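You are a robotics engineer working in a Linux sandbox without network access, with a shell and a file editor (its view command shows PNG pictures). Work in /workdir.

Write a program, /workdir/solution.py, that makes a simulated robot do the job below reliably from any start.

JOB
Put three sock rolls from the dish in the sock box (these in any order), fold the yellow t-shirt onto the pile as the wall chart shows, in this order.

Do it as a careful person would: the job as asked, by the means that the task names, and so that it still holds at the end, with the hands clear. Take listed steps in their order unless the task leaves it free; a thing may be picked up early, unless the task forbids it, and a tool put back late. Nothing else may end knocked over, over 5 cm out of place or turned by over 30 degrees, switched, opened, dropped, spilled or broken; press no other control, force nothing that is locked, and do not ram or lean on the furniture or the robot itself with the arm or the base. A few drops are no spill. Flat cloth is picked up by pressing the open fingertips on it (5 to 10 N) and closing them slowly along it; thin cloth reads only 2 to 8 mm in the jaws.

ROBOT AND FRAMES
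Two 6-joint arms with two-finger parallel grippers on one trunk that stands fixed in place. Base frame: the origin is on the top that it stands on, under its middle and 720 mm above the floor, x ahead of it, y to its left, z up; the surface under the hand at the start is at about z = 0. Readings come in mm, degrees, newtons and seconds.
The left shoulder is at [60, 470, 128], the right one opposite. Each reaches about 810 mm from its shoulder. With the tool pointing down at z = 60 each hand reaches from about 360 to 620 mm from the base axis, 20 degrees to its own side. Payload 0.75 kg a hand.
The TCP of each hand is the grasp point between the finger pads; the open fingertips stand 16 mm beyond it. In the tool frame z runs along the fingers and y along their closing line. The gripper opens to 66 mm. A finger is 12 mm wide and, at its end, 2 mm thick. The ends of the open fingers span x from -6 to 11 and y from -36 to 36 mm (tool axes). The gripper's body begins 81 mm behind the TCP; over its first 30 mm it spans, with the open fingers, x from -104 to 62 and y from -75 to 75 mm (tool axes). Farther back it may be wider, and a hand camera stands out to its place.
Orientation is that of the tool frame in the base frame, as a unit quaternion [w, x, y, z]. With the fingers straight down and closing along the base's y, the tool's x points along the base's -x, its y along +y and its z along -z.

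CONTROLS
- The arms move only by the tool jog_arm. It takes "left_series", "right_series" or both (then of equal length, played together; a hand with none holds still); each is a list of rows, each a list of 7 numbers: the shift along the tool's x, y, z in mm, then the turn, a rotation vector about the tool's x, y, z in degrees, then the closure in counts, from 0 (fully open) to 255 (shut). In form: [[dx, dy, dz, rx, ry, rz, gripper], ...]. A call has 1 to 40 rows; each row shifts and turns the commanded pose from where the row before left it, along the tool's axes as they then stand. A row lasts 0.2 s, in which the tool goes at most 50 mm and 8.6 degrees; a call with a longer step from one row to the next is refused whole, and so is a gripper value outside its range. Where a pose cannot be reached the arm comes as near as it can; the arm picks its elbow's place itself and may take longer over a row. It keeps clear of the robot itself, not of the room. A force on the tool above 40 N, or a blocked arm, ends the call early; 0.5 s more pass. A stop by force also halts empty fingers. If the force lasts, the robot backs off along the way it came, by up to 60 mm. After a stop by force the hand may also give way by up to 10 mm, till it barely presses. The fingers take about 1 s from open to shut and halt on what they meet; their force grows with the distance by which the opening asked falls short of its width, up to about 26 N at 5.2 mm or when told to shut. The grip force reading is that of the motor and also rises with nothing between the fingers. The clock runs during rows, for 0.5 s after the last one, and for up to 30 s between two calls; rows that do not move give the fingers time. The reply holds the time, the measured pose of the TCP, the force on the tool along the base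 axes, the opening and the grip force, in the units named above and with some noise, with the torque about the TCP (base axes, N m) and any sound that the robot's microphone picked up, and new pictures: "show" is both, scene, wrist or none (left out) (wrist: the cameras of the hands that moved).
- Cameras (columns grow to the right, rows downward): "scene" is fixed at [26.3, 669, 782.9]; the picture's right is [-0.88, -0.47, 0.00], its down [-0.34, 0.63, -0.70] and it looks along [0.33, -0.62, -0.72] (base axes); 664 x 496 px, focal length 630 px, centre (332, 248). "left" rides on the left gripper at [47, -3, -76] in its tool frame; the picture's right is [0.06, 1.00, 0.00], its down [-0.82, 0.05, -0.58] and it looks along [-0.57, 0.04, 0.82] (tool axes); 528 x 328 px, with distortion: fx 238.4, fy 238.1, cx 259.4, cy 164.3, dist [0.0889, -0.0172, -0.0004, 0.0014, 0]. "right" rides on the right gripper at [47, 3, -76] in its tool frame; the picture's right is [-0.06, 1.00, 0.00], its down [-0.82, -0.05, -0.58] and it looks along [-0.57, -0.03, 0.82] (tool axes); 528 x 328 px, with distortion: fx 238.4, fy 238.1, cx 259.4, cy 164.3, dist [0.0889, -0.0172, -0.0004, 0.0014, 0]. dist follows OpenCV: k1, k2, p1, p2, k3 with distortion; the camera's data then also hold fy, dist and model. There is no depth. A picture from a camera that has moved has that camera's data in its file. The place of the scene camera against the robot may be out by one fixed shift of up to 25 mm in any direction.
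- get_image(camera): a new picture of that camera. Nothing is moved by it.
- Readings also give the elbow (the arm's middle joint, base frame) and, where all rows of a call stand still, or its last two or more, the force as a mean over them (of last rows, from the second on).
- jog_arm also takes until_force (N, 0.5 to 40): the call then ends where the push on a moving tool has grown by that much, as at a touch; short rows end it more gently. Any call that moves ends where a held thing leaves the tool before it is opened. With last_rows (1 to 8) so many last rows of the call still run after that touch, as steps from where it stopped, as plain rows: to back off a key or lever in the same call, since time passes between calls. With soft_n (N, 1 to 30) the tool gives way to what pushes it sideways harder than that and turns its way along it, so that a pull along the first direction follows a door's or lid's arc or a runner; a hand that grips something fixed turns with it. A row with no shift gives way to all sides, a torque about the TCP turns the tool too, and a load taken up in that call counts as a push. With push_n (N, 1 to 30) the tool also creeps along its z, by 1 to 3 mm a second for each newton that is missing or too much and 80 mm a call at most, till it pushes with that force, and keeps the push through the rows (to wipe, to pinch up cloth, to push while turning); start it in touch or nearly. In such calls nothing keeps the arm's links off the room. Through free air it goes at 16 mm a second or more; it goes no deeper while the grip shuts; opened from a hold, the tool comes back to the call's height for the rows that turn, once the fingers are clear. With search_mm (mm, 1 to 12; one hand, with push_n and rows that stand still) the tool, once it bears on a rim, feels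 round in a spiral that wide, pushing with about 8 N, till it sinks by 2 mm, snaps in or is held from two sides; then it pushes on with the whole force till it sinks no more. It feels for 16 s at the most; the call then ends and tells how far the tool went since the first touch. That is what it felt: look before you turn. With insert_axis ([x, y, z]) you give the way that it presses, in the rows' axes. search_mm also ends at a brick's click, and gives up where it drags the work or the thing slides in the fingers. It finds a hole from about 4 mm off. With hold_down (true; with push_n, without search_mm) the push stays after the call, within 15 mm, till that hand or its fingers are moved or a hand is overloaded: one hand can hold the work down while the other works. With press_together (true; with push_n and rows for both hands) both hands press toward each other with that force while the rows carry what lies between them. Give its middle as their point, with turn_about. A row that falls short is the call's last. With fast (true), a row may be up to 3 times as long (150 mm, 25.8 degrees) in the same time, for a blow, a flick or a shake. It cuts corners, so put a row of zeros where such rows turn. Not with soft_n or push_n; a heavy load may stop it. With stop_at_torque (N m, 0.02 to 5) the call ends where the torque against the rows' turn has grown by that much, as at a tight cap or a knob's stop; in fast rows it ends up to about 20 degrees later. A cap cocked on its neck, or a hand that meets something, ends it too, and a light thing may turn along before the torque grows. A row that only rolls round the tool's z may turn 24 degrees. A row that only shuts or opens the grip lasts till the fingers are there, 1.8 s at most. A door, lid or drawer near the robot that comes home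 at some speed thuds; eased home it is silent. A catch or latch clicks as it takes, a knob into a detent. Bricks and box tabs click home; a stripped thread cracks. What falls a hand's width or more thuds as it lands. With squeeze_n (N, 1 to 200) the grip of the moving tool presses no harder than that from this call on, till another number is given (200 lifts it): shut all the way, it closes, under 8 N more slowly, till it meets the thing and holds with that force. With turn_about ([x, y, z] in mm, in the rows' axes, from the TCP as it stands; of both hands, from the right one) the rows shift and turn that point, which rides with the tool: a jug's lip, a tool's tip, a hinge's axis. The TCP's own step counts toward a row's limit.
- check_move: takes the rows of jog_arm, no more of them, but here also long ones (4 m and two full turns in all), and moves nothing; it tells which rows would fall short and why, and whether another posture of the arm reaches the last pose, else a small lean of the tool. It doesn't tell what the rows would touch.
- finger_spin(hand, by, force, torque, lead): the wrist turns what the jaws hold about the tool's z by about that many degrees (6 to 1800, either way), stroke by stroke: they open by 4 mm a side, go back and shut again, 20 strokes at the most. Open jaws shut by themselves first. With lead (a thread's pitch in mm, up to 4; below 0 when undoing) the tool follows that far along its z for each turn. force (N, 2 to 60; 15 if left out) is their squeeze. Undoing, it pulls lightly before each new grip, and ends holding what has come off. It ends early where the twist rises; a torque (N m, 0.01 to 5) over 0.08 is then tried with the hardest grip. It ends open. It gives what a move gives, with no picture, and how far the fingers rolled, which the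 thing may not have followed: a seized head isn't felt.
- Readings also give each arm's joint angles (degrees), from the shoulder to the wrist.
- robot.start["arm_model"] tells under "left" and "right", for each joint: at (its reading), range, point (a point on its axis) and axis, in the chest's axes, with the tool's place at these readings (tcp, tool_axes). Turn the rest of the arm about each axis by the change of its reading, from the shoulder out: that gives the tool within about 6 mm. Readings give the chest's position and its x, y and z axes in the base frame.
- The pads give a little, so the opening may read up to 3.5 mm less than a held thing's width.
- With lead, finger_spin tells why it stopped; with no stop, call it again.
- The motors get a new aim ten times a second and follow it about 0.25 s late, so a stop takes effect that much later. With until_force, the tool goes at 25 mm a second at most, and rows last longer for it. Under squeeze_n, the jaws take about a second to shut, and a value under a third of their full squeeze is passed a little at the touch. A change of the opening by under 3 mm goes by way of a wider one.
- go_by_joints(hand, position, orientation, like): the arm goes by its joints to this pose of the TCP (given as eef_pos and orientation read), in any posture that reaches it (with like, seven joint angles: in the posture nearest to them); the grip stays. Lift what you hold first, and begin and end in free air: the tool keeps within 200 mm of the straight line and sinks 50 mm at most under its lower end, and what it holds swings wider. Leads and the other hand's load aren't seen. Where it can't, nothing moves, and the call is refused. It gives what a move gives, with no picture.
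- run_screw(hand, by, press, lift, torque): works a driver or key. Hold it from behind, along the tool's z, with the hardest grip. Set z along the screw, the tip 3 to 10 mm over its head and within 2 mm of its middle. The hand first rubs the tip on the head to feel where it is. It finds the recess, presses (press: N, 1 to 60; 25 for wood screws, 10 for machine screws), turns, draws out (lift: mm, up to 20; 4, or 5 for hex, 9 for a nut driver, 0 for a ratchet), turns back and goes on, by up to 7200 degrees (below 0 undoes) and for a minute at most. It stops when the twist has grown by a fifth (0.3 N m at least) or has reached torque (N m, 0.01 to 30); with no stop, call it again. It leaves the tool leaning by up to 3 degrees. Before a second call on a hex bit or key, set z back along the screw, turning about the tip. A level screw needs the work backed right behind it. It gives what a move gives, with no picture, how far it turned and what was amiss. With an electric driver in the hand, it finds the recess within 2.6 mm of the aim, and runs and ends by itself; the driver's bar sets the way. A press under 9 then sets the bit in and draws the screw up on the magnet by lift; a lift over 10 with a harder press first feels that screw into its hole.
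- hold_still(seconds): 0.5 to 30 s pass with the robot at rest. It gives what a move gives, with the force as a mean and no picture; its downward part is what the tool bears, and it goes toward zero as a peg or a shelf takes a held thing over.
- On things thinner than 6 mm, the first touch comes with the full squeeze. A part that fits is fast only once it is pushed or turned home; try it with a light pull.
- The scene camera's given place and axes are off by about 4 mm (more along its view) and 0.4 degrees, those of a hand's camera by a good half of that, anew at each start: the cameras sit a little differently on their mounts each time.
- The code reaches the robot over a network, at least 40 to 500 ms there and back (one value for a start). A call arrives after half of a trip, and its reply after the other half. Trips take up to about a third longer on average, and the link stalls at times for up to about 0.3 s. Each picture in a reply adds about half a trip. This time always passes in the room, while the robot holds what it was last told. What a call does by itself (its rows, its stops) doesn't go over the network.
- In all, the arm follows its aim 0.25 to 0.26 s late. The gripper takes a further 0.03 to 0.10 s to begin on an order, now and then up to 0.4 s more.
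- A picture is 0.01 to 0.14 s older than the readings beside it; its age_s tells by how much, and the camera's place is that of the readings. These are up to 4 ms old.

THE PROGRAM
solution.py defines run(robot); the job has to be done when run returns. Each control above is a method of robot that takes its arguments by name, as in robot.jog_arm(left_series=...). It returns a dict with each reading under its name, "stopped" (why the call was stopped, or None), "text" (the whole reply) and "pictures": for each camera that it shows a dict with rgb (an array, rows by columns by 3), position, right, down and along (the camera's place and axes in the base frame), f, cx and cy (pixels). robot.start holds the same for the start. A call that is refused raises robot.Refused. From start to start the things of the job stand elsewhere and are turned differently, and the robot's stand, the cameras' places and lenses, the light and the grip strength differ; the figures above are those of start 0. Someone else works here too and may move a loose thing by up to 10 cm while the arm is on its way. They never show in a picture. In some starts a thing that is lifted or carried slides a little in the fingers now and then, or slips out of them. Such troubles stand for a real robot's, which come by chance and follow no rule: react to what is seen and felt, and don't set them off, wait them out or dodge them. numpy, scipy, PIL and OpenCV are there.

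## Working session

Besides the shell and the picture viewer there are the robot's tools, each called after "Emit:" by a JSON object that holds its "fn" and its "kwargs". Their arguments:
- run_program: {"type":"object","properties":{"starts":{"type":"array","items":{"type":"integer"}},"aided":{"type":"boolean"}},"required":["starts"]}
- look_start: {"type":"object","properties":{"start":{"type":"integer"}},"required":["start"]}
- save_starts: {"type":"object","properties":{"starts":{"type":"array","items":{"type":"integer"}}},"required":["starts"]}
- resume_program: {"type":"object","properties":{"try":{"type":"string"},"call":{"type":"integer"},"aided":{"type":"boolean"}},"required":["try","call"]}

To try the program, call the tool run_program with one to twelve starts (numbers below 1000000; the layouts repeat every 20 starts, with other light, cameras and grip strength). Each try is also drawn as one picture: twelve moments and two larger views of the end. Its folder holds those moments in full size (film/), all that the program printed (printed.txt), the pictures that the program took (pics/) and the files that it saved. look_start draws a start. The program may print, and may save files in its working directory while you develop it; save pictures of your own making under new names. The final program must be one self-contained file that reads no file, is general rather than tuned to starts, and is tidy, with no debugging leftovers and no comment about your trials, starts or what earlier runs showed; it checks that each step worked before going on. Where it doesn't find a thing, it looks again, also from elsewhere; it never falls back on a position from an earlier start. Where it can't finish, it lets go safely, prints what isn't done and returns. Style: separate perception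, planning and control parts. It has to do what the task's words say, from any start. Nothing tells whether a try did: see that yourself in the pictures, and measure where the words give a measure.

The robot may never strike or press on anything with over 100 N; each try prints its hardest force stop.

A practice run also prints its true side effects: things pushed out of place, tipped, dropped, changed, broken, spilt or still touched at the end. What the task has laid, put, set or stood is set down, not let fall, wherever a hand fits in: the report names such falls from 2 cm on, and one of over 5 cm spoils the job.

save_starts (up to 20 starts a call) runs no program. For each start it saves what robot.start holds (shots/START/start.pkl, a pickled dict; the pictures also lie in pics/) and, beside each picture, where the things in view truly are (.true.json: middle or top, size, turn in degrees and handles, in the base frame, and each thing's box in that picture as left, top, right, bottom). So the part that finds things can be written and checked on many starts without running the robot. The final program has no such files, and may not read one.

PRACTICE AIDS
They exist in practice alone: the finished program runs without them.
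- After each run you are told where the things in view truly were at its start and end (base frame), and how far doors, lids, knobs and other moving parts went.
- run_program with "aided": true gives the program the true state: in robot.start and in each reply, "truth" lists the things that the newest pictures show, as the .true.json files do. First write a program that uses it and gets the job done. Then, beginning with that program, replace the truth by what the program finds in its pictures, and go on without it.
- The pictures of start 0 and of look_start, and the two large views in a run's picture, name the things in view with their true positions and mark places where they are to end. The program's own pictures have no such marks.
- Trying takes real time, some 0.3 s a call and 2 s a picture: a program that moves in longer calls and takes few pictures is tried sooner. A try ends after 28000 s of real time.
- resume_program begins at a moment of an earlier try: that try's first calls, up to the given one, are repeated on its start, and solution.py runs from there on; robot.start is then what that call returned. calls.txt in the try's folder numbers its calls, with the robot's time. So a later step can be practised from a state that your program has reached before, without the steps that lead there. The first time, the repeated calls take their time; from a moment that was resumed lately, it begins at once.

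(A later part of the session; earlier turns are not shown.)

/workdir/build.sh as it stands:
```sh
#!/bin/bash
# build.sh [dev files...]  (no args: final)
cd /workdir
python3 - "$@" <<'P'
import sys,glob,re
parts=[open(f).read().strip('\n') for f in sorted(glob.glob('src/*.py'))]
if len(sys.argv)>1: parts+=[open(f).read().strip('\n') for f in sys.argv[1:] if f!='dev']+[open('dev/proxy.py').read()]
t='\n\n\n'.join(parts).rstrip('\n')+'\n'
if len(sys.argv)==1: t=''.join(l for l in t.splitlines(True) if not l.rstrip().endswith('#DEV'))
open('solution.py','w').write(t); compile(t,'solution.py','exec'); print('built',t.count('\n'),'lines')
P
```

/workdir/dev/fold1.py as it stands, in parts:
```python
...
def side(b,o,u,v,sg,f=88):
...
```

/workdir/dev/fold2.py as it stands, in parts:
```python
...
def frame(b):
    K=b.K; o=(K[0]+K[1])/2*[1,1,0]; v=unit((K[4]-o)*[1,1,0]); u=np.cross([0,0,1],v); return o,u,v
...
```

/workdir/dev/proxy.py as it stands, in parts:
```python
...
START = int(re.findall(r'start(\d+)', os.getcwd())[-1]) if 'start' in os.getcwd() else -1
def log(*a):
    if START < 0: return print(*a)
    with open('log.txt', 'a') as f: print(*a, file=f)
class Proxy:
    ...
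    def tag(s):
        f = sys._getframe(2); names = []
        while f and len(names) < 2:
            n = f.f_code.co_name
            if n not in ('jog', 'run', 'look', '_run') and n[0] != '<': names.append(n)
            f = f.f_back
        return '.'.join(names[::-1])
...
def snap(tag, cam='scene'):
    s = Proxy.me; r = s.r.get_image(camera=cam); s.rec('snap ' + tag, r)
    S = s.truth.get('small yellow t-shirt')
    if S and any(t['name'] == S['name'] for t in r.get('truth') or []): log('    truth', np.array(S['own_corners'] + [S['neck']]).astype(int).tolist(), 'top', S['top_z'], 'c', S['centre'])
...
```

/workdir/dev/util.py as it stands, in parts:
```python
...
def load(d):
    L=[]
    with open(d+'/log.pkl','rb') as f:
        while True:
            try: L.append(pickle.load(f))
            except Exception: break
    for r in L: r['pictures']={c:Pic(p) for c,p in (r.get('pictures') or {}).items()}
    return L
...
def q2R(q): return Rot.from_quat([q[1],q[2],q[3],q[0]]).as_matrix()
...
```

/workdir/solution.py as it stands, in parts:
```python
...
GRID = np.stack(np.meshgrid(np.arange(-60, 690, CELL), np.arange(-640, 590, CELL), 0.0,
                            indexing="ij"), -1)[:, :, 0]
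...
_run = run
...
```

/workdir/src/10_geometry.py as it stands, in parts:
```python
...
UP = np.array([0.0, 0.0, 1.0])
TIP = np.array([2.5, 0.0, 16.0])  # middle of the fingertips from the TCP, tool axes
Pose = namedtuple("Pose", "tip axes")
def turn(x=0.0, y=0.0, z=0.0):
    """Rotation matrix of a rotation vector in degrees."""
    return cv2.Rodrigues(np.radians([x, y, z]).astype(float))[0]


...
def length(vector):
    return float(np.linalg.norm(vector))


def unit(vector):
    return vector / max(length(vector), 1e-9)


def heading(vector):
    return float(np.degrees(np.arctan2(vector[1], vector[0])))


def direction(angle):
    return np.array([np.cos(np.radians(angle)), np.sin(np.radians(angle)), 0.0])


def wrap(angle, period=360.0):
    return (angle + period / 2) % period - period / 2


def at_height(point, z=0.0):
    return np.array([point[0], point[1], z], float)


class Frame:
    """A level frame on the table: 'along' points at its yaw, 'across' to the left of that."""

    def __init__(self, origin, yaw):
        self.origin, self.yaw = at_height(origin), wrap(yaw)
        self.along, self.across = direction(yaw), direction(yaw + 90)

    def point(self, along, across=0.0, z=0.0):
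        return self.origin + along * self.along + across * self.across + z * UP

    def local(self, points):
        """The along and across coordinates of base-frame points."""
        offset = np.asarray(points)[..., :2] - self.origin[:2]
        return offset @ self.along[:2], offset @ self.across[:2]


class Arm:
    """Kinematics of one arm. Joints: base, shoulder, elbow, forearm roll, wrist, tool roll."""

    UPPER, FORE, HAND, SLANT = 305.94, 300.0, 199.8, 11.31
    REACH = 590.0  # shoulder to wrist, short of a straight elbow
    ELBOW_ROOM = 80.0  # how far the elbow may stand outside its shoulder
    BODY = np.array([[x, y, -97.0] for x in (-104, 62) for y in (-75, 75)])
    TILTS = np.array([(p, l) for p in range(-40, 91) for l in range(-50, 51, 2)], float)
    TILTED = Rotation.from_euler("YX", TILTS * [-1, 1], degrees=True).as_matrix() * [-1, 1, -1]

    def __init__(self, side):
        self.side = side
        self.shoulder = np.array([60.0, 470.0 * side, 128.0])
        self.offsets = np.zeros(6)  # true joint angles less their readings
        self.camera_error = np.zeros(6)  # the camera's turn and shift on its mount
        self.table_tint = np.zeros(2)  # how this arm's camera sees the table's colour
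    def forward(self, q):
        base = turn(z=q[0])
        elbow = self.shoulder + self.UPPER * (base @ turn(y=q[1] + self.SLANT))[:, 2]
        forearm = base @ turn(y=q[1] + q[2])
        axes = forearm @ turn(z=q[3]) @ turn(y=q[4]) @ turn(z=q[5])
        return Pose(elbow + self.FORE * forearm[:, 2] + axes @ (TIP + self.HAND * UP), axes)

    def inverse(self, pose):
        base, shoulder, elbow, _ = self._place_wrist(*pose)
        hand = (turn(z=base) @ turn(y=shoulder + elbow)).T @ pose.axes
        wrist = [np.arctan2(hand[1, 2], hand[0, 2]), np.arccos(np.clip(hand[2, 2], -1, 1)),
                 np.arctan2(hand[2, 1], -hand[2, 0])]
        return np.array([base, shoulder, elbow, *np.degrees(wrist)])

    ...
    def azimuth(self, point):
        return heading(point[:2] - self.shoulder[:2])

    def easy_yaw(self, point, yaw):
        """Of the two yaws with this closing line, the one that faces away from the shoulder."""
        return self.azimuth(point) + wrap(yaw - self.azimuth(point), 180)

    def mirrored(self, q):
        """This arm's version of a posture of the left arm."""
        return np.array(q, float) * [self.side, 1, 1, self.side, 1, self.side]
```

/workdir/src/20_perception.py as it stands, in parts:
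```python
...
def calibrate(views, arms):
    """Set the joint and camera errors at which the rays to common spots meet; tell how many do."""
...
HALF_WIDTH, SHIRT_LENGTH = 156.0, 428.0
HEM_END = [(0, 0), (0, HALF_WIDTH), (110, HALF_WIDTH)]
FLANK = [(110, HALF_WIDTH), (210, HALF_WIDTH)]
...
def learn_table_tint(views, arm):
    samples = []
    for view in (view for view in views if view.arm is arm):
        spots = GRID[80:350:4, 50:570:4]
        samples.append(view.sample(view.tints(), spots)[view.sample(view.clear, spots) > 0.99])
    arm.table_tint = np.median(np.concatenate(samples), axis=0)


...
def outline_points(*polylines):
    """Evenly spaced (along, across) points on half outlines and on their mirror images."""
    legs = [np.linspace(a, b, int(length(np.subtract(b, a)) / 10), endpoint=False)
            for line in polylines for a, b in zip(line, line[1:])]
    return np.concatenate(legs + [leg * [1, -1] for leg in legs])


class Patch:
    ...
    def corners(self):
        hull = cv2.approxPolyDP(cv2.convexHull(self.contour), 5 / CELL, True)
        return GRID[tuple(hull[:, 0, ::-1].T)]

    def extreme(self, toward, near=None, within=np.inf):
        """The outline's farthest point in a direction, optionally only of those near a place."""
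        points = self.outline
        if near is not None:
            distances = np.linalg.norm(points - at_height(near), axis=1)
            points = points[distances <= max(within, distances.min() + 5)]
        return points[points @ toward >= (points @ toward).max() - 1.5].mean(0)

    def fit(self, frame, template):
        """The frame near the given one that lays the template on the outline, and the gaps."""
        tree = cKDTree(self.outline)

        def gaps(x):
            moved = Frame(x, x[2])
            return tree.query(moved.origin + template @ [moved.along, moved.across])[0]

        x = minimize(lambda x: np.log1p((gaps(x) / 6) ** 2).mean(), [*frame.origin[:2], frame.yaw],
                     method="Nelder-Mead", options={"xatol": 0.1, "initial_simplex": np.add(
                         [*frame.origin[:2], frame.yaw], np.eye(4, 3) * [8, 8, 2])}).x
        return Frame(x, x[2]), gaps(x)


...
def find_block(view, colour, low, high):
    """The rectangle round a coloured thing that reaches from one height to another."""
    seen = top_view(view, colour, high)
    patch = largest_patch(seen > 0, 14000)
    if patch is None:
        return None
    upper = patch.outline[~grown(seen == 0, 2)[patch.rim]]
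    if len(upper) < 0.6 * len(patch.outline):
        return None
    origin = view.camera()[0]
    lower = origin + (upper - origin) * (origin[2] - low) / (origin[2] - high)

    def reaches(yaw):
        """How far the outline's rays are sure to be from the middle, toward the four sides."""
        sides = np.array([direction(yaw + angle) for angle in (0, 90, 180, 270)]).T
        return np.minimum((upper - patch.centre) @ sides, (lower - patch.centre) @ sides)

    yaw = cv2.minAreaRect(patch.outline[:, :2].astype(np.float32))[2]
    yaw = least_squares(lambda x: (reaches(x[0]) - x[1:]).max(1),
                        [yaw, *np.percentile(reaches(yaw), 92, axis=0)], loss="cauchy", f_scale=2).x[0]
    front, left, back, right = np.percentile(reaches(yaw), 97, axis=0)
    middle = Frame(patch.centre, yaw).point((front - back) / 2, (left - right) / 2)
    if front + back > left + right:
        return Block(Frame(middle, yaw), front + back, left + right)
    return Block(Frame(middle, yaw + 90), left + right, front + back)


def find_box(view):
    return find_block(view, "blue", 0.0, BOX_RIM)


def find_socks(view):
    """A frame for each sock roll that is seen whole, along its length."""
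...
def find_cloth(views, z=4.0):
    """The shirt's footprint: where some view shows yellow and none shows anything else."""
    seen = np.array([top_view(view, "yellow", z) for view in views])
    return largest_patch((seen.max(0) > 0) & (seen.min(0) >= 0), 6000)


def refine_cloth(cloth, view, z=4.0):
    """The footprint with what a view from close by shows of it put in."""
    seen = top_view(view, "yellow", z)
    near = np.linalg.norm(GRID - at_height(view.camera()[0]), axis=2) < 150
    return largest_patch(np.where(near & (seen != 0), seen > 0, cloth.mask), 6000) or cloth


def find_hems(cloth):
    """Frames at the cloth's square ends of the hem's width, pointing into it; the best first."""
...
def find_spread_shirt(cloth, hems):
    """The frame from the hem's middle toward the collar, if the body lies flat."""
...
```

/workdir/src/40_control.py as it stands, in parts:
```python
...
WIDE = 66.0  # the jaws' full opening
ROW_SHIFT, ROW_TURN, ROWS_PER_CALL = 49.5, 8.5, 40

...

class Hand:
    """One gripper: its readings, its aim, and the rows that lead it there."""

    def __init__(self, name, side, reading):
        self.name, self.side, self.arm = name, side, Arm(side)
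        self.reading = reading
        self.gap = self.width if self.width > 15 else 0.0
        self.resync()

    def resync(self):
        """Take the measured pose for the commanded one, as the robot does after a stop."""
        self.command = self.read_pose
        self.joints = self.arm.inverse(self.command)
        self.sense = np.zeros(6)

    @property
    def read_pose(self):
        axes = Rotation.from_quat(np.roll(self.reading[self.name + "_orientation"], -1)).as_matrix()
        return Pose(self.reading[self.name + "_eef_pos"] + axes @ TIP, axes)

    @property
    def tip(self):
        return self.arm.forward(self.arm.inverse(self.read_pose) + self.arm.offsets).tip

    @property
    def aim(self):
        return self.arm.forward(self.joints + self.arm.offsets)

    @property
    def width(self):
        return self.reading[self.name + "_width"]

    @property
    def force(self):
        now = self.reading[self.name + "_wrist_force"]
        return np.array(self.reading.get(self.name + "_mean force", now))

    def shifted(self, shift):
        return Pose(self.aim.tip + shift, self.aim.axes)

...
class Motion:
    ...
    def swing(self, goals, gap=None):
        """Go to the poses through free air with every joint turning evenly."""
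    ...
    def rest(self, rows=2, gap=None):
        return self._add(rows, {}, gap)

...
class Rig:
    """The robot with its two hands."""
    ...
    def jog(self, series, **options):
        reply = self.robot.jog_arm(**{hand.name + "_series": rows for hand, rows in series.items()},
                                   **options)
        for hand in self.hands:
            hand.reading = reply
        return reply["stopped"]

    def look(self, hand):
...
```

```bash
cd /workdir; cat > src/30_planning.py <<'E'
# ---------------------------------------------------------------------------
# Planning
# ---------------------------------------------------------------------------

# Postures of the left arm, mirrored by the right: varied views of the room, and the whole table.
SURVEY = [(-12, -34, 121, -7, 37, 41), (3, -12, 101, -53, 101, 12), (-50, -21, 118, 17, 44, -1),
          (-23, 8, 42, -4, 97, -3), (-33, 9, 48, -14, 107, -19), (-50, -7, 55, 3, 117, -30),
          (-60, -24, 93, 59, 64, -58), (-53, -23, 95, -15, 72, -49), (-39, -25, 115, -29, 25, -72)]
OVERVIEW = (-19, -11, 38, -59, 100, -140)
CAMERA = np.array([47.0, 0.0, -76.0]) - TIP  # from the fingertips, tool axes
SIGHT = unit(np.array([-0.67, 0.0, 0.74]))  # the camera's clearest line between the open fingers

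# A hold on an edge of the cloth: the inner finger stands `depth` inside the edge point.
Pinch = namedtuple("Pinch", "edge outward depth gap pitch")


def viewing_pose(arm, target, distance, yaw, pitch):
    """A pose from which the target shows between the open fingers."""
    axes = turn(z=yaw) @ turn(y=180 - pitch)
    for _ in range(3):
        pose = arm.pose(target - axes @ (CAMERA + distance * SIGHT), yaw, pitch)
        axes = pose.axes
    return pose


def top_pose(arm, target, distance):
    return viewing_pose(arm, target, distance, arm.azimuth(target) + 135 * arm.side, -36)


def is_inside(block, point):
    along, across = block.frame.local(point)
    return abs(along) < block.length / 2 - 5 and abs(across) < block.width / 2 - 5


def free_slot(box, socks):
    """The first of three places along the box that has room, else the roomiest."""
    slots = [box.frame.point(share * (box.length / 2 - 53)) for share in (-1, 0, 1)]
    slots.sort(key=lambda slot: slot[1])
    return max(slots, key=lambda slot: min([48] + [length(slot - sock.origin) for sock in socks]))


def middle_line(box, pile):
    """The y on which the spread shirt clears both the box and the pile."""
    def edge(block, side):
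        return min(side * block.frame.point(a * block.length / 2, b * block.width / 2)[1]
                   for a in (-1, 1) for b in (-1, 1))

    return float(np.clip(min(-15, max(edge(box, 1) - 245, (edge(box, 1) - edge(pile, -1)) / 2)), -70, 0))


def pinch_pose(arm, pinch, z):
    middle = pinch.edge - pinch.outward * (pinch.depth - pinch.gap / 2)
    yaw = arm.easy_yaw(middle, heading(pinch.outward) + 90)
    return arm.pose(at_height(middle, z), yaw, pinch.pitch)


def share_out(hands, points):
    """Give the left hand the point that lies farther left."""
    return dict(zip(hands, sorted(points, key=lambda point: -point[1])))


def tip_pinches(hands, cloth, tips):
    """Holds just inside two outer points of a heap."""
    pinches = {}
    for hand, tip in share_out(hands, tips).items():
        outward = unit(tip - cloth.centre)
        spot = cloth.extreme(outward, tip, 30) - 22 * outward
        pinches[hand] = Pinch(spot, direction(hand.arm.azimuth(spot) + 90), 20, 40, 20)
    return pinches


def side_of(frame, hand):
    """The level direction across the frame toward a hand's own side."""
    return frame.across * np.sign(frame.across[1] * hand.side)


def hem_corner(cloth, shirt, outward):
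    return cloth.extreme(unit(outward - shirt.along), shirt.origin + HALF_WIDTH * outward, 60)


def hem_pinches(hands, cloth, hem):
    pinches = {}
    for hand in hands:
        outward = side_of(hem, hand)
        edge = cloth.exit(hem_corner(cloth, hem, outward) - 18 * outward + 30 * hem.along, -hem.along)
        pinches[hand] = Pinch(edge, -hem.along, *P["hem"], 15)
    return pinches


def pair_poses(hands, middle, span, pitch):
    """Both hands facing each other across the table, their jaws closing fore and aft."""
    return {hand: hand.arm.pose(np.add(middle, [0, hand.side * span / 2, 0]), -80 * hand.side, pitch)
            for hand in hands}


def laying_path(way):
    """The (x, z, pitch) of hands that lower a hanging cloth and draw it out along x."""
    start, end = (580, 125) if way < 0 else (125, 565)
    return [(start, 490, 60), (start, 420, 55), (start + 100 * way, 320, 45),
            (start + 280 * way, 140, 30), (end - 70 * way, 50, 25), (end, 14, 25)]


def arc(start, end, rise, points=8):
    """Half an ellipse from one point over to another, `rise` times as high as a half circle."""
    angles = np.linspace(0, np.pi, points + 1)[1:]
    return [start + (end - start) * (1 - np.cos(t)) / 2 + UP * rise * np.sin(t) * length(end - start) / 2
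            for t in angles]


def yaw_of(pose):
    return heading(pose.axes[:, 1]) - 90
E
python3 - <<'E'
s=open('/workdir/src/20_perception.py').read()
s=s.replace('''    def fit(self, frame, template):''','''    def exit(self, start, toward):
        """Where a line through a point, followed in a direction, last leaves the patch."""
        line = Frame(start, heading(toward))
        along, across = line.local(self.outline)
        return line.point(along[np.abs(across) <= np.abs(across).min() + 3].max())

    def fit(self, frame, template):''')
s=s.replace("if len(upper) < 0.6 * len(patch.outline):","if len(upper) < 0.85 * len(patch.outline):")
open('/workdir/src/20_perception.py','w').write(s)
s=open('/workdir/src/40_control.py').read()
s=s.replace('''        return reply["stopped"]
''','''        return reply["stopped"] or ("out of reach" if "out of reach" in reply["text"] else None)
''')
s+='''
    def look_from(self, poses):
        """Rise clear of the table, go to the poses with open jaws and take their pictures."""
        self.rise(self.motion(poses), poses).swing(poses, gap=WIDE).rest(1).run()
        return [self.look(hand) for hand in poses]

    def postures(self, q):
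        return {hand: hand.arm.forward(hand.arm.mirrored(q)) for hand in self.hands}

    @staticmethod
    def rise(motion, hands):
        low = {hand: standoff(hand.arm, hand.aim) for hand in hands if hand.aim.tip[2] < SAFE_HEIGHT - 10}
        return motion.line(low) if low else motion

    def approach(self, poses, gap=WIDE):
        """Come down on poses from above and from each hand's own side."""
        motion = self.rise(self.motion(poses), poses)
        motion.swing({hand: standoff(hand.arm, pose) for hand, pose in poses.items()}, gap=gap)
        motion.line(poses).rest(1).run()

    def pinch(self, poses, gap):
        """Press the open fingertips on the cloth and shut them along it."""
        drift = {hand: np.clip(at_height(hand.tip - hand.aim.tip), -6, 6) for hand in poses}

        def lowered(z):
            return {hand: Pose(at_height(pose.tip, z) - 0.7 * drift[hand], pose.axes)
                    for hand, pose in poses.items()}

        self.motion(poses).line(lowered(32), gap=gap, rows=2).line(lowered(-4), step=12).rest().run()
        for _ in range(4):
            lacking = {hand: PRESS - hand.force[2] for hand in poses if hand.force[2] < PRESS - 2.5}
            if not lacking:
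                break
            deeper = {hand: hand.shifted(-UP * min(6.0, force)) for hand, force in lacking.items()}
            self.motion(deeper).line(deeper, touching=True).rest().run()
        self.motion(poses).rest(int(gap / 4.5), gap=0.0).rest(3).run(squeeze_n=200)

    def let_go(self, shifts, sweep=1.0, gap=22.0):
        """Open while moving on by the shifts, stroke farther that way, and rise."""
        def moved(share, z):
            return {hand: hand.arm.pose(hand.aim.tip + share * shift + z * UP, *hand.attitude)
                    for hand, shift in shifts.items()}

        motion = self.motion(shifts).line(moved(1, 0), gap=gap, rows=3)
        motion.line(moved(1 + sweep, 0), step=15).line(moved(1 + sweep, 70)).run()
'''
s=s.replace('''ROW_SHIFT, ROW_TURN''','''PRESS = 11.0  # the force reading, friction included, with which fingertips press on cloth
SAFE_HEIGHT = 170.0
ROW_SHIFT, ROW_TURN''',1)
s=s.replace('''class Hand:''','''def standoff(arm, pose):
    """A pose above another one and a little toward the arm's own side."""
    inward = np.clip(200 - arm.side * pose.tip[1], 0, 90)
    return arm.pose(at_height(pose.tip, SAFE_HEIGHT) + [0, arm.side * inward, 0], *attitude_of(pose))


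class Hand:''')
s=s.replace('''    @property
    def width(self):''','''    @property
    def attitude(self):
        return attitude_of(self.aim)

    @property
    def holds_cloth(self):
        return self.gap == 0 and self.width > 0.7

    @property
    def width(self):''')
open('/workdir/src/40_control.py','w').write(s)
s=open('/workdir/src/30_planning.py').read()
s=s[:s.index('def yaw_of')].rstrip()+'\n'
open('/workdir/src/30_planning.py','w').write(s)
s=open('/workdir/src/10_geometry.py').read()
s=s.replace('''class Frame:''','''def attitude_of(pose):
    """Yaw, pitch and lean of a pose, as Arm.pose takes them."""
    ahead, sideways, fingers = (pose.axes * [-1, 1, 1]).T
    return heading(ahead), np.degrees(np.arcsin(ahead[2])), heading([-fingers[2], sideways[2]])


class Frame:''').replace("range(-40, 91)","range(-40, 81)")
open('/workdir/src/10_geometry.py','w').write(s)
E
cat > src/50_job.py <<'E'
# ---------------------------------------------------------------------------
# The job
# ---------------------------------------------------------------------------

SOCKS_WANTED = 3
SOCK_GRIP_Z, SOCK_CARRY_Z, SOCK_SQUEEZE = 11.0, 100.0, 14.0


class StepFailed(Exception):
    """A step did not have its effect; the job looks again and carries on from what it sees."""


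class SockJob:
    """Moves the sock rolls into the box with the left hand while the right one watches the box."""

    PLACES = [(370, 320), (300, 200), (470, 250), (450, 430), (260, 380)]

    def __init__(self, rig):
        self.rig, self.hand, self.watcher = rig, rig.left, rig.right
        self.box, self.socks = None, []

    def look(self):
        self.box, self.socks = None, []
        for place in self.PLACES:
            view, = self.rig.look_from({self.hand: top_pose(self.hand.arm, at_height(place), 540)})
            self.box = self.box or find_box(view)
            self.socks += [sock for sock in find_socks(view)
                           if all(length(sock.origin - known.origin) > 25 for known in self.socks)]
            log("socks", [(s.origin[:2], round(s.yaw)) for s in self.socks], self.box and (self.box.frame.origin, self.box.frame.yaw, self.box[1:]))  #DEV
            if self.box and len(self.socks) >= SOCKS_WANTED:
                break

    def stored(self):
        return [sock for sock in self.socks if is_inside(self.box, sock.origin)]

    def run(self):
        for _ in range(12):
            self.look()
            if self.box is None:
                return False
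            loose = [sock for sock in self.socks if sock not in self.stored()]
            if len(self.stored()) >= SOCKS_WANTED or not loose:
                break
            try:
                self.pick(min(loose, key=lambda sock: sock.origin[1]))
                self.put()
            except (StepFailed, Obstructed) as trouble:
                log("TROUBLE", trouble)  #DEV
                self.rig.let_go({self.hand: np.zeros(3)}, gap=max(50.0, self.hand.gap))
        return len(self.stored()) >= SOCKS_WANTED

    def above(self, point, yaw, z):
        arm = self.hand.arm
        return {self.hand: arm.pose(at_height(point, z), arm.easy_yaw(point, yaw))}

    def pick(self, sock):
        rig, hand, target = self.rig, self.hand, self.box.frame.point(0, 0, 30)
        post = viewing_pose(self.watcher.arm, target, 600, self.watcher.arm.azimuth(target), 5)
        rig.motion([self.watcher]).swing({self.watcher: post}).run()
        rig.approach(self.above(sock.origin, sock.yaw, SOCK_CARRY_Z))
        for _ in range(3):
            expected = sock.origin
            sock = min(find_socks(rig.look(hand)), key=lambda s: length(s.origin - expected), default=None)
            if sock is None or is_inside(self.box, sock.origin):
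                raise StepFailed("the sock roll is no longer there")
            log("sock", sock.origin, sock.yaw)  #DEV
            if length(sock.origin - expected) < 15:
                break
            rig.motion([hand]).line(self.above(sock.origin, sock.yaw, SOCK_CARRY_Z)).rest(1).run()
        motion = rig.motion([hand]).line(self.above(sock.origin, sock.yaw, 55), gap=58.0)
        motion.line(self.above(sock.origin, sock.yaw, SOCK_GRIP_Z), step=15).rest(1).run()
        rig.motion([hand]).rest(1, gap=0.0).rest(5).run(squeeze_n=SOCK_SQUEEZE)
        rig.motion([hand]).line(self.above(sock.origin, sock.yaw, SOCK_CARRY_Z), step=25).run()
        if hand.width < 12:
            raise StepFailed("no sock roll in the hand")

    def put(self):
        rig, hand, stored = self.rig, self.hand, self.stored()
        box = find_box(rig.look(self.watcher))
        log("watch", box and (box.frame.origin, box.frame.yaw, box[1:]))  #DEV
        slot, yaw = free_slot(self.box, stored), self.box.frame.yaw + 90
        rig.motion([hand]).line(self.above(slot, yaw, SOCK_CARRY_Z), step=30).rest(1).run()
        box = find_box(rig.look(self.watcher)); rig.look(hand)
        log("watch", box and (box.frame.origin, box.frame.yaw, box[1:]))  #DEV
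        rig.motion([hand]).line(self.above(slot, yaw, SOCK_GRIP_Z), step=18).rest(1).run()
        rig.let_go({hand: np.zeros(3)}, gap=min(WIDE, hand.width + 14))


class ShirtJob:
    """Spreads, folds and stacks the shirt."""

    def __init__(self, rig, box):
        self.rig, self.hands = rig, rig.hands
        self.pile = self.find_pile()
        self.middle = middle_line(box, self.pile)
        log("middle", self.middle)  #DEV
        self.cloth = None

    def find_pile(self):
        hand = self.rig.right
        for place in [(360, -440), (280, -400), (460, -450), (380, -320)]:
            view, = self.rig.look_from({hand: top_pose(hand.arm, at_height(place), 540)})
            pile = find_pile(view)
            log("pile", pile and (pile.frame.origin, pile.frame.yaw, pile[1:]))  #DEV
            if pile:
                view, = self.rig.look_from({hand: top_pose(hand.arm, pile.frame.point(0, 0, 40), 400)})
                pile = find_pile(view) or pile
                log("pile", pile and (pile.frame.origin, pile.frame.yaw, pile[1:]))  #DEV
                return pile

    def look(self):
        self.cloth = find_cloth(self.rig.look_from(self.rig.postures(OVERVIEW)))
        snap("look")  #DEV
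        if self.cloth is None:
            raise StepFailed("the shirt is not to be seen")

    def take(self, plan, hover=70.0):
        """Pinch the cloth where the plan says, which is asked again after a look from close by."""
        rig, pinches = self.rig, plan(self.cloth)
        rig.approach({hand: pinch_pose(hand.arm, pinch, hover) for hand, pinch in pinches.items()})
        empty = list(pinches)
        for attempt in range(3):
            for hand in empty:
                self.cloth = refine_cloth(self.cloth, rig.look(hand))
            for hand in empty:
                pinch = plan(self.cloth)[hand]
                log("pinch", hand.name, "moved", pinch.edge - pinches[hand].edge, pinch, np.array(attitude_of(pinch_pose(hand.arm, pinch, 0))))  #DEV
                pinches[hand] = pinch._replace(depth=pinch.depth + 6 * attempt, gap=pinch.gap + 4 * attempt)
            rig.pinch({hand: pinch_pose(hand.arm, pinches[hand], 0) for hand in empty}, pinches[empty[0]].gap)
            [rig.look(hand) for hand in empty]  #DEV
            rig.motion(empty).line({hand: pinch_pose(hand.arm, pinches[hand], 12) for hand in empty}).run()
            empty = [hand for hand in empty if not hand.holds_cloth]
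            if not empty:
                return pinches
            log("MISSED", [h.name for h in empty])  #DEV
            raised = {hand: pinch_pose(hand.arm, pinches[hand], hover) for hand in empty}
            rig.motion(empty).rest(2, gap=15.0).line(raised).rest(3, gap=WIDE).rest(1).run()
        raise StepFailed("the cloth could not be pinched")

    def hang_and_lay(self, way, span=None):
        """Lift the cloth with both hands, stretch it unless its span is known, and lay it out."""
        rig, hands, (left, right) = self.rig, self.hands, self.hands
        path = laying_path(way)
        x = float(np.clip((left.tip[0] + right.tip[0]) / 2, 280, 400))
        known, span = span is not None, span or length(left.tip - right.tip)
        motion = rig.motion(hands).line({h: h.arm.pose(at_height(h.aim.tip, 80), *h.attitude) for h in hands})
        motion.line(pair_poses(hands, (x, self.middle, 300), span, 40))
        motion.line(pair_poses(hands, (x, self.middle, 490), span, 60)).run()
        while not known and span < 560:
            span += 35
            rig.motion(hands).line(pair_poses(hands, (x, self.middle, 490), span, 60)).rest().run()
            if span - length(left.tip - right.tip) > 14:
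                known, span = True, length(left.tip - right.tip) - 10
        motion = rig.motion(hands)
        for x, z, pitch in path:
            motion.line(pair_poses(hands, (x, self.middle, z), span, pitch))
        motion.run()
        rig.let_go({hand: np.array([11.0 * way, 0, 0]) for hand in hands})

    def spread(self):
        way = None
        for _ in range(5):
            self.look()
            hems = find_hems(self.cloth)
            shirt = find_spread_shirt(self.cloth, hems)
            if shirt and self.is_face_down(shirt):
                return shirt
            if hems:
                hem = shirt or hems[0]
                pinches = self.take(lambda cloth: hem_pinches(self.hands, cloth, hem))
                way = np.sign(hem.along[0]) * (1 if shirt else -1)
                if not shirt and P["flip"]: way = 1  #DEV
                self.hang_and_lay(way, length(np.subtract(*(pinch.edge for pinch in pinches.values()))) + 4)
            else:
                tips = max(combinations(self.cloth.corners(), 2), key=lambda pair: length(np.subtract(*pair)))
                self.take(lambda cloth: tip_pinches(self.hands, cloth, tips), hover=130.0)
                self.hang_and_lay(1)
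        raise StepFailed("the shirt would not spread")

    def is_face_down(self, shirt):
        hand = self.rig.right
        target = shirt.point(SHIRT_LENGTH - 45)
        self.rig.look_from({hand: viewing_pose(hand.arm, target, 250, hand.arm.azimuth(target) - 110, -25)})
        return True
E
cat > dev/x1.py <<'E'
P={}
def edge_arc(job,plan,fold,ztop=14):
    rig=job.rig; (hand,pinch),=job.take(plan).items()
    start=hand.aim.tip; end=at_height(start-pinch.outward*2*(fold-pinch.depth),ztop); yaw=hand.attitude[0]
    m=rig.motion([hand])
    for p in arc(start,end,.75,6): m.line({hand:hand.arm.pose(p,yaw)},step=25)
    m.run(); snap('folded')
    rig.let_go({hand:-11*pinch.outward},sweep=P['sweep'])
    rig.motion([hand]).line({hand:hand.arm.pose(np.array([np.clip(end[0],250,450),job.middle+hand.side*240,170]),yaw)}).run(); snap('released')
def sleeves(job,S):
    rig=job.rig; H=job.hands; k=P['S']; out={h:side_of(S,h) for h in H}
    def at(v,u,z,pitch=28): return {h:h.arm.pose(S.point(v,0,z)+u*out[h],heading(-out[h]),pitch) for h in H}
    pull=max(10,S.point(428)[0]-112) if S.along[0]<0 else 10
    if k==1:
        job.take(lambda c:{h:Pinch(S.point(320)+138*out[h],S.along,16,32,28) for h in H})
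        rig.motion(H).line(at(315,125,60)).line(at(315,62,35),step=20).run(); snap('in')
        rig.motion(H).line(at(320,70,14)).line(at(320,138,12),step=15).line(at(320+pull,138,12)).run(); snap('out')
        rig.let_go({h:5*S.along for h in H},sweep=0,gap=32)
    if k in(2,4):
        u=132 if k==2 else 158
        p=job.take(lambda c:{h:Pinch(c.exit(S.point(300)+u*out[h],S.along),S.along,*P['hem'],28) for h in H})
        v=np.mean([S.local(h.aim.tip)[0] for h in H])
        rig.motion(H).line(at(v-20,u,90)).line(at(v-80,u+3,190)).rest(2).run(); snap('up')
        w=75 if k==2 else u+3
        rig.motion(H).line(at(v-45,(u+w)/2,115),step=25).line(at(v-12,w,45),step=25).line(at(v,w,14),step=25).run(); snap('in')
        rig.motion(H).line(at(v,u+2,12),step=15).line(at(v+pull,u+2,12)).run()
        rig.let_go({h:11*S.along for h in H})
    if k==3:
        job.take(lambda c:{h:Pinch(c.exit(S.point(315),out[h]),out[h],26,36,0) for h in H})
        rig.motion(H).line({h:h.arm.pose(h.aim.tip+UP*60+S.along*pull+out[h]*3,*h.attitude) for h in H}).rest(2).run(); snap('up')
        rig.let_go({h:11*out[h] for h in H},sweep=2)
    job.look(); return find_spread_shirt(job.cloth,[S]+find_hems(job.cloth)) or job.cloth.fit(S,outline_points(HEM_END,FLANK))[0]
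def sides(job,S):
    f=86; c0=job.cloth
    for h in job.hands:
        o=side_of(S,h); tip=c0.extreme(unit(o+.25*S.along),S.point(320)+200*o,110); u=(tip-S.origin)@o; log('sleeve',u,S.local(tip)[0])
        edge_arc(job,lambda c:{h:Pinch(c.extreme(unit(o+.25*S.along),tip,60)-6*S.along,o,*P['edge'],0)},u-f,20)
        edge_arc(job,lambda c:{h:Pinch(c.exit(hem_corner(c,S,o)+18*S.along-30*o,o),o,*P['edge'],0)},156-f,14)
    job.look()
def hem_up(job,S):
    rig=job.rig; H=job.hands
    F,g=job.cloth.fit(S,outline_points([(0,0),(0,92),(400,92)],[(415,0),(428,55)])); a,c=F.local(job.cloth.outline)
    log('strip',F.origin,F.yaw,g.mean(),'len',a.min(),a.max(),[(v,c[abs(a-v)<6].min().round(),c[abs(a-v)<6].max().round()) for v in(15,100,200,300,385)])
    out={h:side_of(F,h) for h in H}
    p=job.take(lambda c:{h:Pinch(c.exit(F.point(40)+58*out[h],-F.along),-F.along,*P['hem'],30) for h in H})
    A={h:arc(h.aim.tip,at_height(h.aim.tip+F.along*(400-2*p[h].depth),P['zrel']),.72,10) for h in H}
    m=rig.motion(H)
    for i in range(10): m.line({h:h.arm.pose(A[h][i],heading(-out[h]),30) for h in H},step=35)
    m.run(); snap('hem'); rig.let_go({h:11*F.along for h in H},sweep=3); job.look(); return F
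def carry(job,F):
    rig=job.rig; h=rig.right; pile=job.pile.frame
    F,g=job.cloth.fit(F,outline_points([(203,0),(203,92),(400,92)],[(415,0),(428,55)])); a,c=F.local(job.cloth.outline); log('packet',a.min(),a.max(),c.min(),c.max())
    rig.look_from({h:top_pose(h.arm,F.point(315,0,20),380)})
    p=job.take(lambda c:{h:Pinch(F.point(417),F.along,*P['collar'],0)},hover=90)[h]
    yaw=h.attitude[0]; s=h.aim.tip; L=a.max()-a.min()-11-p.depth
    m=rig.motion([h])
    for t in np.radians([20,40,60,80]): m.line({h:h.arm.pose(s-F.along*L*(1-np.cos(t))+UP*L*np.sin(t),yaw)},step=30)
    m.line({h:h.arm.pose(s-F.along*L*.9+UP*(L+85),yaw)},step=30).run(); snap('hang')
    yaw2=yaw+pile.yaw+180-F.yaw; e=job.pile.length/2-8-p.depth; s0=e-L-22
    m=rig.motion([h]).swing({h:h.arm.pose(pile.point(s0,0,L+95),yaw2)}).rest(3).run(); snap('over')
    m=rig.motion([h]).line({h:h.arm.pose(pile.point(s0,0,L+50),yaw2)})
    for t in np.radians([15,30,45]): m.line({h:h.arm.pose(pile.point(s0+(L+22)*np.sin(t),0,60+(L-10)*np.cos(t)),yaw2)},step=25)
    m.run(); snap('mid'); m=rig.motion([h])
    for t in np.radians([60,75,90]): m.line({h:h.arm.pose(pile.point(s0+(L+22)*np.sin(t),0,60+(L-10)*np.cos(t)),yaw2)},step=25)
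    m.run(); snap('down'); rig.let_go({h:13*pile.along},sweep=3,gap=28)
    v,=rig.look_from({h:top_pose(h.arm,pile.point(0,0,40),400)}); snap('end')
    b=find_block(v,'yellow',46,60); log('RESULT',b and (np.array(pile.local(b.frame.origin)),wrap(b.frame.yaw-pile.yaw,180),b[1:]))
    rig.look_from({rig.left:viewing_pose(rig.left.arm,pile.point(0,0,50),400,-80,28)})
def run(robot):
    k=START%20
    P.update(S=1+k%4,edge=[(26,36),(30,26),(24,20)][k%3],hem=[(26,36),(30,26),(24,20)][k%3],sweep=2,zrel=40,collar=[(42,54),(42,38)][k//6%2])
    rig=Rig(robot); views=[]
    for q in SURVEY+[OVERVIEW]: views+=rig.look_from(rig.postures(q))
    arms=[h.arm for h in rig.hands]; log('calib',calibrate(views,arms),*[np.r_[a.offsets,a.camera_error] for a in arms])
    for a in arms: learn_table_tint(views,a); log(a.table_tint*100)
    P['flip']=robot.truth['small yellow t-shirt']['centre'][1]>-60
    socks=SockJob(rig); log('SOCKS',socks.run()); snap('socks')
    job=ShirtJob(rig,socks.box); S=job.spread(); S=sleeves(job,S); sides(job,S); F=hem_up(job,S); carry(job,F)
E
sed -i "s/if n not in ('jog', 'run', 'look', '_run') and n\[0\] != '<'/if n not in ('jog', 'run', 'look_from') and n[0] not in '<_' and not (n == 'look' and 'hand' in f.f_locals)/" dev/proxy.py
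./build.sh dev/x1.py; python3 - <<'E'
import solution as S, numpy as np
L,R=S.Arm(1),S.Arm(-1)
def show(n,A,p):
    q=A.inverse(p); B=p.tip+np.r_[S.Arm.BODY,S.Arm.BODY*[1.3,1,1.8]]@p.axes.T
    print(n,q.round(),p.tip.round(),np.round(S.attitude_of(p)),'err %.1f'%S.length(A.forward(q).tip-p.tip),'body',B.min(0).round(),B.max(0).round())
for pl in S.SockJob.PLACES: show('sock',L,S.top_pose(L,S.at_height(pl),540))
for pl in [(360, -440), (280, -400), (460, -450), (380, -320)]: show('pile',R,S.top_pose(R,S.at_height(pl),540))
for pl in [(282, -434), (440, -460),(430,-40),(220,-40)]: show('pile',R,S.top_pose(R,S.at_height(pl,40),400))
t=np.array([280,320,30.]); show('watch',R,S.viewing_pose(R,t,600,R.azimuth(t),5))
for t in ([490,-40,0.],[190,-40,0.]): t=np.array(t); show('collar',R,S.viewing_pose(R,t,250,R.azimuth(t)-110,-25))
show('side',L,S.viewing_pose(L,np.array([400,-450,50.]),400,-80,28))
class H:
    def __init__(s,a): s.arm=a; s.side=a.side
for way,span in((1,400),(1,280),(-1,280)):
  for x,z,p in S.laying_path(way)[::5]:
    for h,P in S.pair_poses([H(L),H(R)],(x,-40,z),span,p).items(): show('lay',h.arm,P)
E
```

```text
built 1141 lines
sock [ -19.    2.   50.  -28.  102. -141.] [395. 248. 436.] [109. -36.   0.] err 0.0 body [254. 230. 454.] [464. 473. 625.]
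sock [ -42.    7.   44.  -28.  103. -142.] [296. 124. 436.] [ 87. -36.   0.] err 0.0 body [221. 127. 454.] [383. 340. 625.]
sock [ -32.   14.   38.   -4.   83. -149.] [492. 177. 436.] [107. -39. -24.] err 0.0 body [305. 135. 416.] [512. 392. 635.]
sock [   2.   11.   39.  -31.  102. -141.] [493. 377. 438.] [129. -39.   0.] err 0.0 body [299. 340. 447.] [543. 591. 624.]
sock [ -13.  -21.   75.  -30.  103. -137.] [287. 309. 436.] [111. -36.   0.] err 0.0 body [142. 289. 454.] [355. 534. 625.]
pile [ -2.  -7.  61.  29. 101. 139.] [ 408. -381.  436.] [-129.  -36.    0.] err 0.0 body [ 216. -593.  454.] [ 462. -339.  625.]
pile [  7. -20.  73.  30. 103. 137.] [ 315. -332.  436.] [-117.  -36.    0.] err 0.0 body [ 151. -555.  454.] [ 378. -304.  625.]
pile [ -4.  12.  38.  29. 101. 142.] [ 506. -399.  438.] [-132.  -39.    2.] err 0.0 body [ 303. -606.  445.] [ 549. -355.  626.]
pile [ 18.   5.  47.  28. 103. 141.] [ 406. -249.  436.] [-110.  -36.    0.] err 0.0 body [ 263. -473.  454.] [ 474. -229.  625.]
pile [ -6. -31. 103.  31.  89. 124.] [ 318. -385.  337.] [-126.  -36.    0.] err 0.0 body [ 133. -600.  354.] [ 374. -346.  526.]
pile [ -7.  -3.  77.  28.  83. 129.] [ 482. -416.  337.] [-133.  -36.    0.] err 0.0 body [ 282. -621.  354.] [ 532. -369.  526.]
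pile [ 48.  27.  38.  14.  74. 141.] [426.  10. 339.] [-86. -40.  18.] err 0.0 body [ 304. -213.  325.] [479.   6. 536.]
pile [ 63.  15.  55.  27.  87. 133.] [195.  15. 337.] [-65. -36.   0.] err 0.0 body [ 129. -209.  354.] [351.  40. 526.]
watch [ 74.  18.  38.   0. 114.   0.] [176. -53. 350.] [74. 10.  0.] err 0.0 body [  74. -179.  435.] [276.  66. 546.]
collar [ 40.  47.  38.  31.  81. 106.] [457.   8. 143.] [-65. -34.   6.] err 0.0 body [ 379. -217.  158.] [598.  29. 339.]
collar [ 71.  18.  84.  25.  72. 101.] [132.   3. 137.] [-37. -25.   0.] err 0.0 body [  75. -174.  181.] [334.  72. 329.]
side [-63.  50.  39.  -9.  57.  19.] [ 348. -155.  100.] [-80.  35.   2.] err 0.0 body [ 240. -200.  141.] [423.  22. 322.]
lay [-73. -27.  76.  -8.  77.   6.] [125. 160. 490.] [-80.  54.  -2.] err 0.0 body [ 24. 167. 495.] [200. 358. 703.]
lay [ 59. -26.  64.  17. 105. -12.] [ 125. -240.  490.] [80. 39.  4.] err 0.0 body [  33. -421.  522.] [ 210. -212.  715.]
lay [-24.  44.  64. -24.  60.  65.] [565. 160.  14.] [-80.  25.   0.] err 0.0 body [466.  95.  76.] [648. 318. 229.]
lay [ 16.  38.  74.  26.  59. -76.] [ 565. -240.   14.] [80. 25.  0.] err 0.0 body [ 466. -398.   76.] [ 648. -175.  229.]
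lay [-80. -22.  77.   0.  65.  -0.] [125. 100. 490.] [-80.  60.   0.] err 0.0 body [ 18. 118. 485.] [193. 302. 694.]
lay [ 74. -27.  73.   5.  84.  -4.] [ 125. -180.  490.] [80. 50.  0.] err 0.0 body [  19. -376.  505.] [ 198. -174.  706.]
lay [-30.  51.  50. -21.  64.  57.] [565. 100.  14.] [-80.  25.   0.] err 0.0 body [466.  35.  76.] [648. 258. 229.]
lay [ 22.  42.  67.  25.  59. -68.] [ 565. -180.   14.] [80. 25.  0.] err 0.0 body [ 466. -338.   76.] [ 648. -115.  229.]
lay [-29.  23.  39. -32.  42.  33.] [580. 100. 490.] [-80.  80.  30.] err 0.0 body [408. 108. 430.] [579. 293. 656.]
lay [ 14.  22.  39.  58.  60. -52.] [ 580. -180.  490.] [ 80.  80. -18.] err 0.0 body [ 430. -380.  435.] [ 604. -212.  656.]
lay [-80.   3. 132.   0.  20.  -0.] [125. 100.  14.] [-80.  25.   0.] err 0.0 body [26. 35. 76.] [208. 258. 229.]
lay [ 76. -10. 148.   5.  17.  -9.] [ 125. -180.   14.] [80. 25.  0.] err 0.0 body [  26. -338.   76.] [ 208. -115.  229.]
```

```bash
cd /workdir; sed -i 's/arm.azimuth(target) + 135 \* arm.side/arm.azimuth(target) + 148 * arm.side/; s/return \[(start, 490, 60), (start, 420, 55)/return [(start + 25 * way, 470, 60), (start, 420, 55)/; s/(580, 125) if way < 0/(570, 125) if way < 0/' src/30_planning.py; ./build.sh dev/x1.py
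cat > dev/fake.py <<'E'
"""kinematic smoke test"""
import sys,time; sys.path.insert(0,'/workdir/dev')
from util import *
import solution as S
st=pickle.load(open('/workdir/shots/2/start.pkl','rb'))
class Fake:
    Refused=KeyError
    def __init__(s):
        s.start=dict(st); s.p={h:np.array(st[h+'_eef_pos']) for h in('left','right')}; s.R={h:q2R(st[h+'_orientation']) for h in s.p}; s.w={h:66 for h in s.p}; s.t=0; s.truth={'small yellow t-shirt':{'centre':[0,-70,0]}}; s.q={}
    def jog_arm(s,**k):
        for h in s.p:
            rows=k.get(h+'_series',[]); assert len(rows)<=40; A=S.Arm(1 if h=='left' else -1)
            for r in rows:
                assert np.linalg.norm(r[:3])<=50 and np.linalg.norm(r[3:6])<=8.6 and 0<=r[6]<=255
                s.p[h]=s.p[h]+s.R[h]@r[:3]; s.R[h]=s.R[h]@S.turn(*r[3:6]); s.w[h]=max(66*(1-r[6]/255),36 if s.p[h][1]>225 and h=='left' and W['shirt']<0 else 3)
                q=A.inverse(S.Pose(s.p[h]+s.R[h]@S.TIP,s.R[h]))
                if abs(q[5])>172 or q[4]>125 or q[4]<8 or q[1]>69 or (h in s.q and np.abs(q-s.q[h]).max()>35):
                    f=sys._getframe(3); print('  JOINT',h,q.round(),s.q[h].round(),f.f_code.co_name,f.f_back.f_code.co_name,f.f_back.f_back.f_code.co_name)
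                s.q[h]=q
        s.t+=.8+.2*len(k.get('left_series') or k['right_series']); r={'stopped':None,'text':''}
        for h in s.p: r.update({h+'_eef_pos':s.p[h].tolist(),h+'_orientation':np.roll(Rot.from_matrix(s.R[h]).as_quat(),1).tolist(),h+'_width':s.w[h],h+'_wrist_force':[0,0,12]})
        return r
    def get_image(s,camera):
        h=camera; p=dict(st['pictures'][h]); M=s.R[h]@q2R(st[h+'_orientation']).T
        p['position']=s.p[h]+M@(p['position']-st[h+'_eef_pos'])
        for k in('right','down','along'): p[k]=M@p[k]
        return {'pictures':{h:p}}
W={}
def poly(F,pts):
    pts=pts+[(a,-b) for a,b in pts[::-1]]; m=np.zeros(S.GRID.shape[:2],np.uint8)
    cv2.fillPoly(m,[np.array([((F.point(*p)-S.GRID[0,0])/S.CELL)[1::-1] for p in pts]).round().astype(np.int32)],1); return m
def rect(x,y,yaw,l,w): return poly(S.Frame((x,y),yaw),[(-l/2,w/2),(l/2,w/2)])
FLAT=[(0,156),(258,156),(240,175),(300,225),(392,133),(428,55),(415,1)]
def top_view(view,colour,z=0):
    if colour=='blue': m=rect(280,320,90,220,130)
    if colour=='pink': m=poly(S.Frame(W['pile'][:2],W['pile'][2]),[(-114,94),(100,94),(114,55),(100,1)])
    if colour=='red': m=sum(rect(280,320+56*(i-1),0,64,40) if i<W['socks'] else rect(450,250+72*i,0,64,40) for i in range(3))
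    if colour=='yellow':
        F=W['F']; seq=[rect(280,-60,60,190,150),poly(S.Frame((300,-40),0),[(0,156),(200,165),(240,220),(260,220)]),poly(F,FLAT),poly(F,FLAT),poly(F,[(0,92),(410,92),(428,55),(415,1)]),poly(F,[(203,92),(410,92),(428,55),(415,1)])]
        m=seq[min(W['shirt'],5)]
    return (m>0).astype(np.int8)*2-1
if __name__=='__main__':
    S.top_view=top_view; S.calibrate=lambda *a:999; S.snap=lambda *a:0; S.log=print if len(sys.argv)>1 else lambda *a:0
    _l,_p=S.ShirtJob.look,S.SockJob.put
    def l(s): W['shirt']+=1; _l(s)
    def p(s): _p(s); W['socks']+=1
    S.ShirtJob.look,S.SockJob.put=l,p
    for k in range(4):
        S.START=k; W.update(shirt=-1,socks=0,F=S.Frame((110,-40),0) if k%2 else S.Frame((550,-40),180),pile=[(282,-434,-3),(440,-450,-31),(400,-445,20),(301,-461,14)][k]); t=time.time(); f=Fake(); S._run(f); print(k,'sim',f.t,'cpu',time.time()-t)
    import resource; print(resource.getrusage(0).ru_maxrss/1024,'MB')
E
python3 dev/fake.py 2>&1 | tail -40
```

```text
built 1141 lines
0 sim 371.39999999999986 cpu 2.3072190284729004
1 sim 368.39999999999986 cpu 2.1769192218780518
2 sim 361.5999999999998 cpu 1.966193437576294
3 sim 371.3999999999998 cpu 2.0536413192749023
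127.3515625 MB
```

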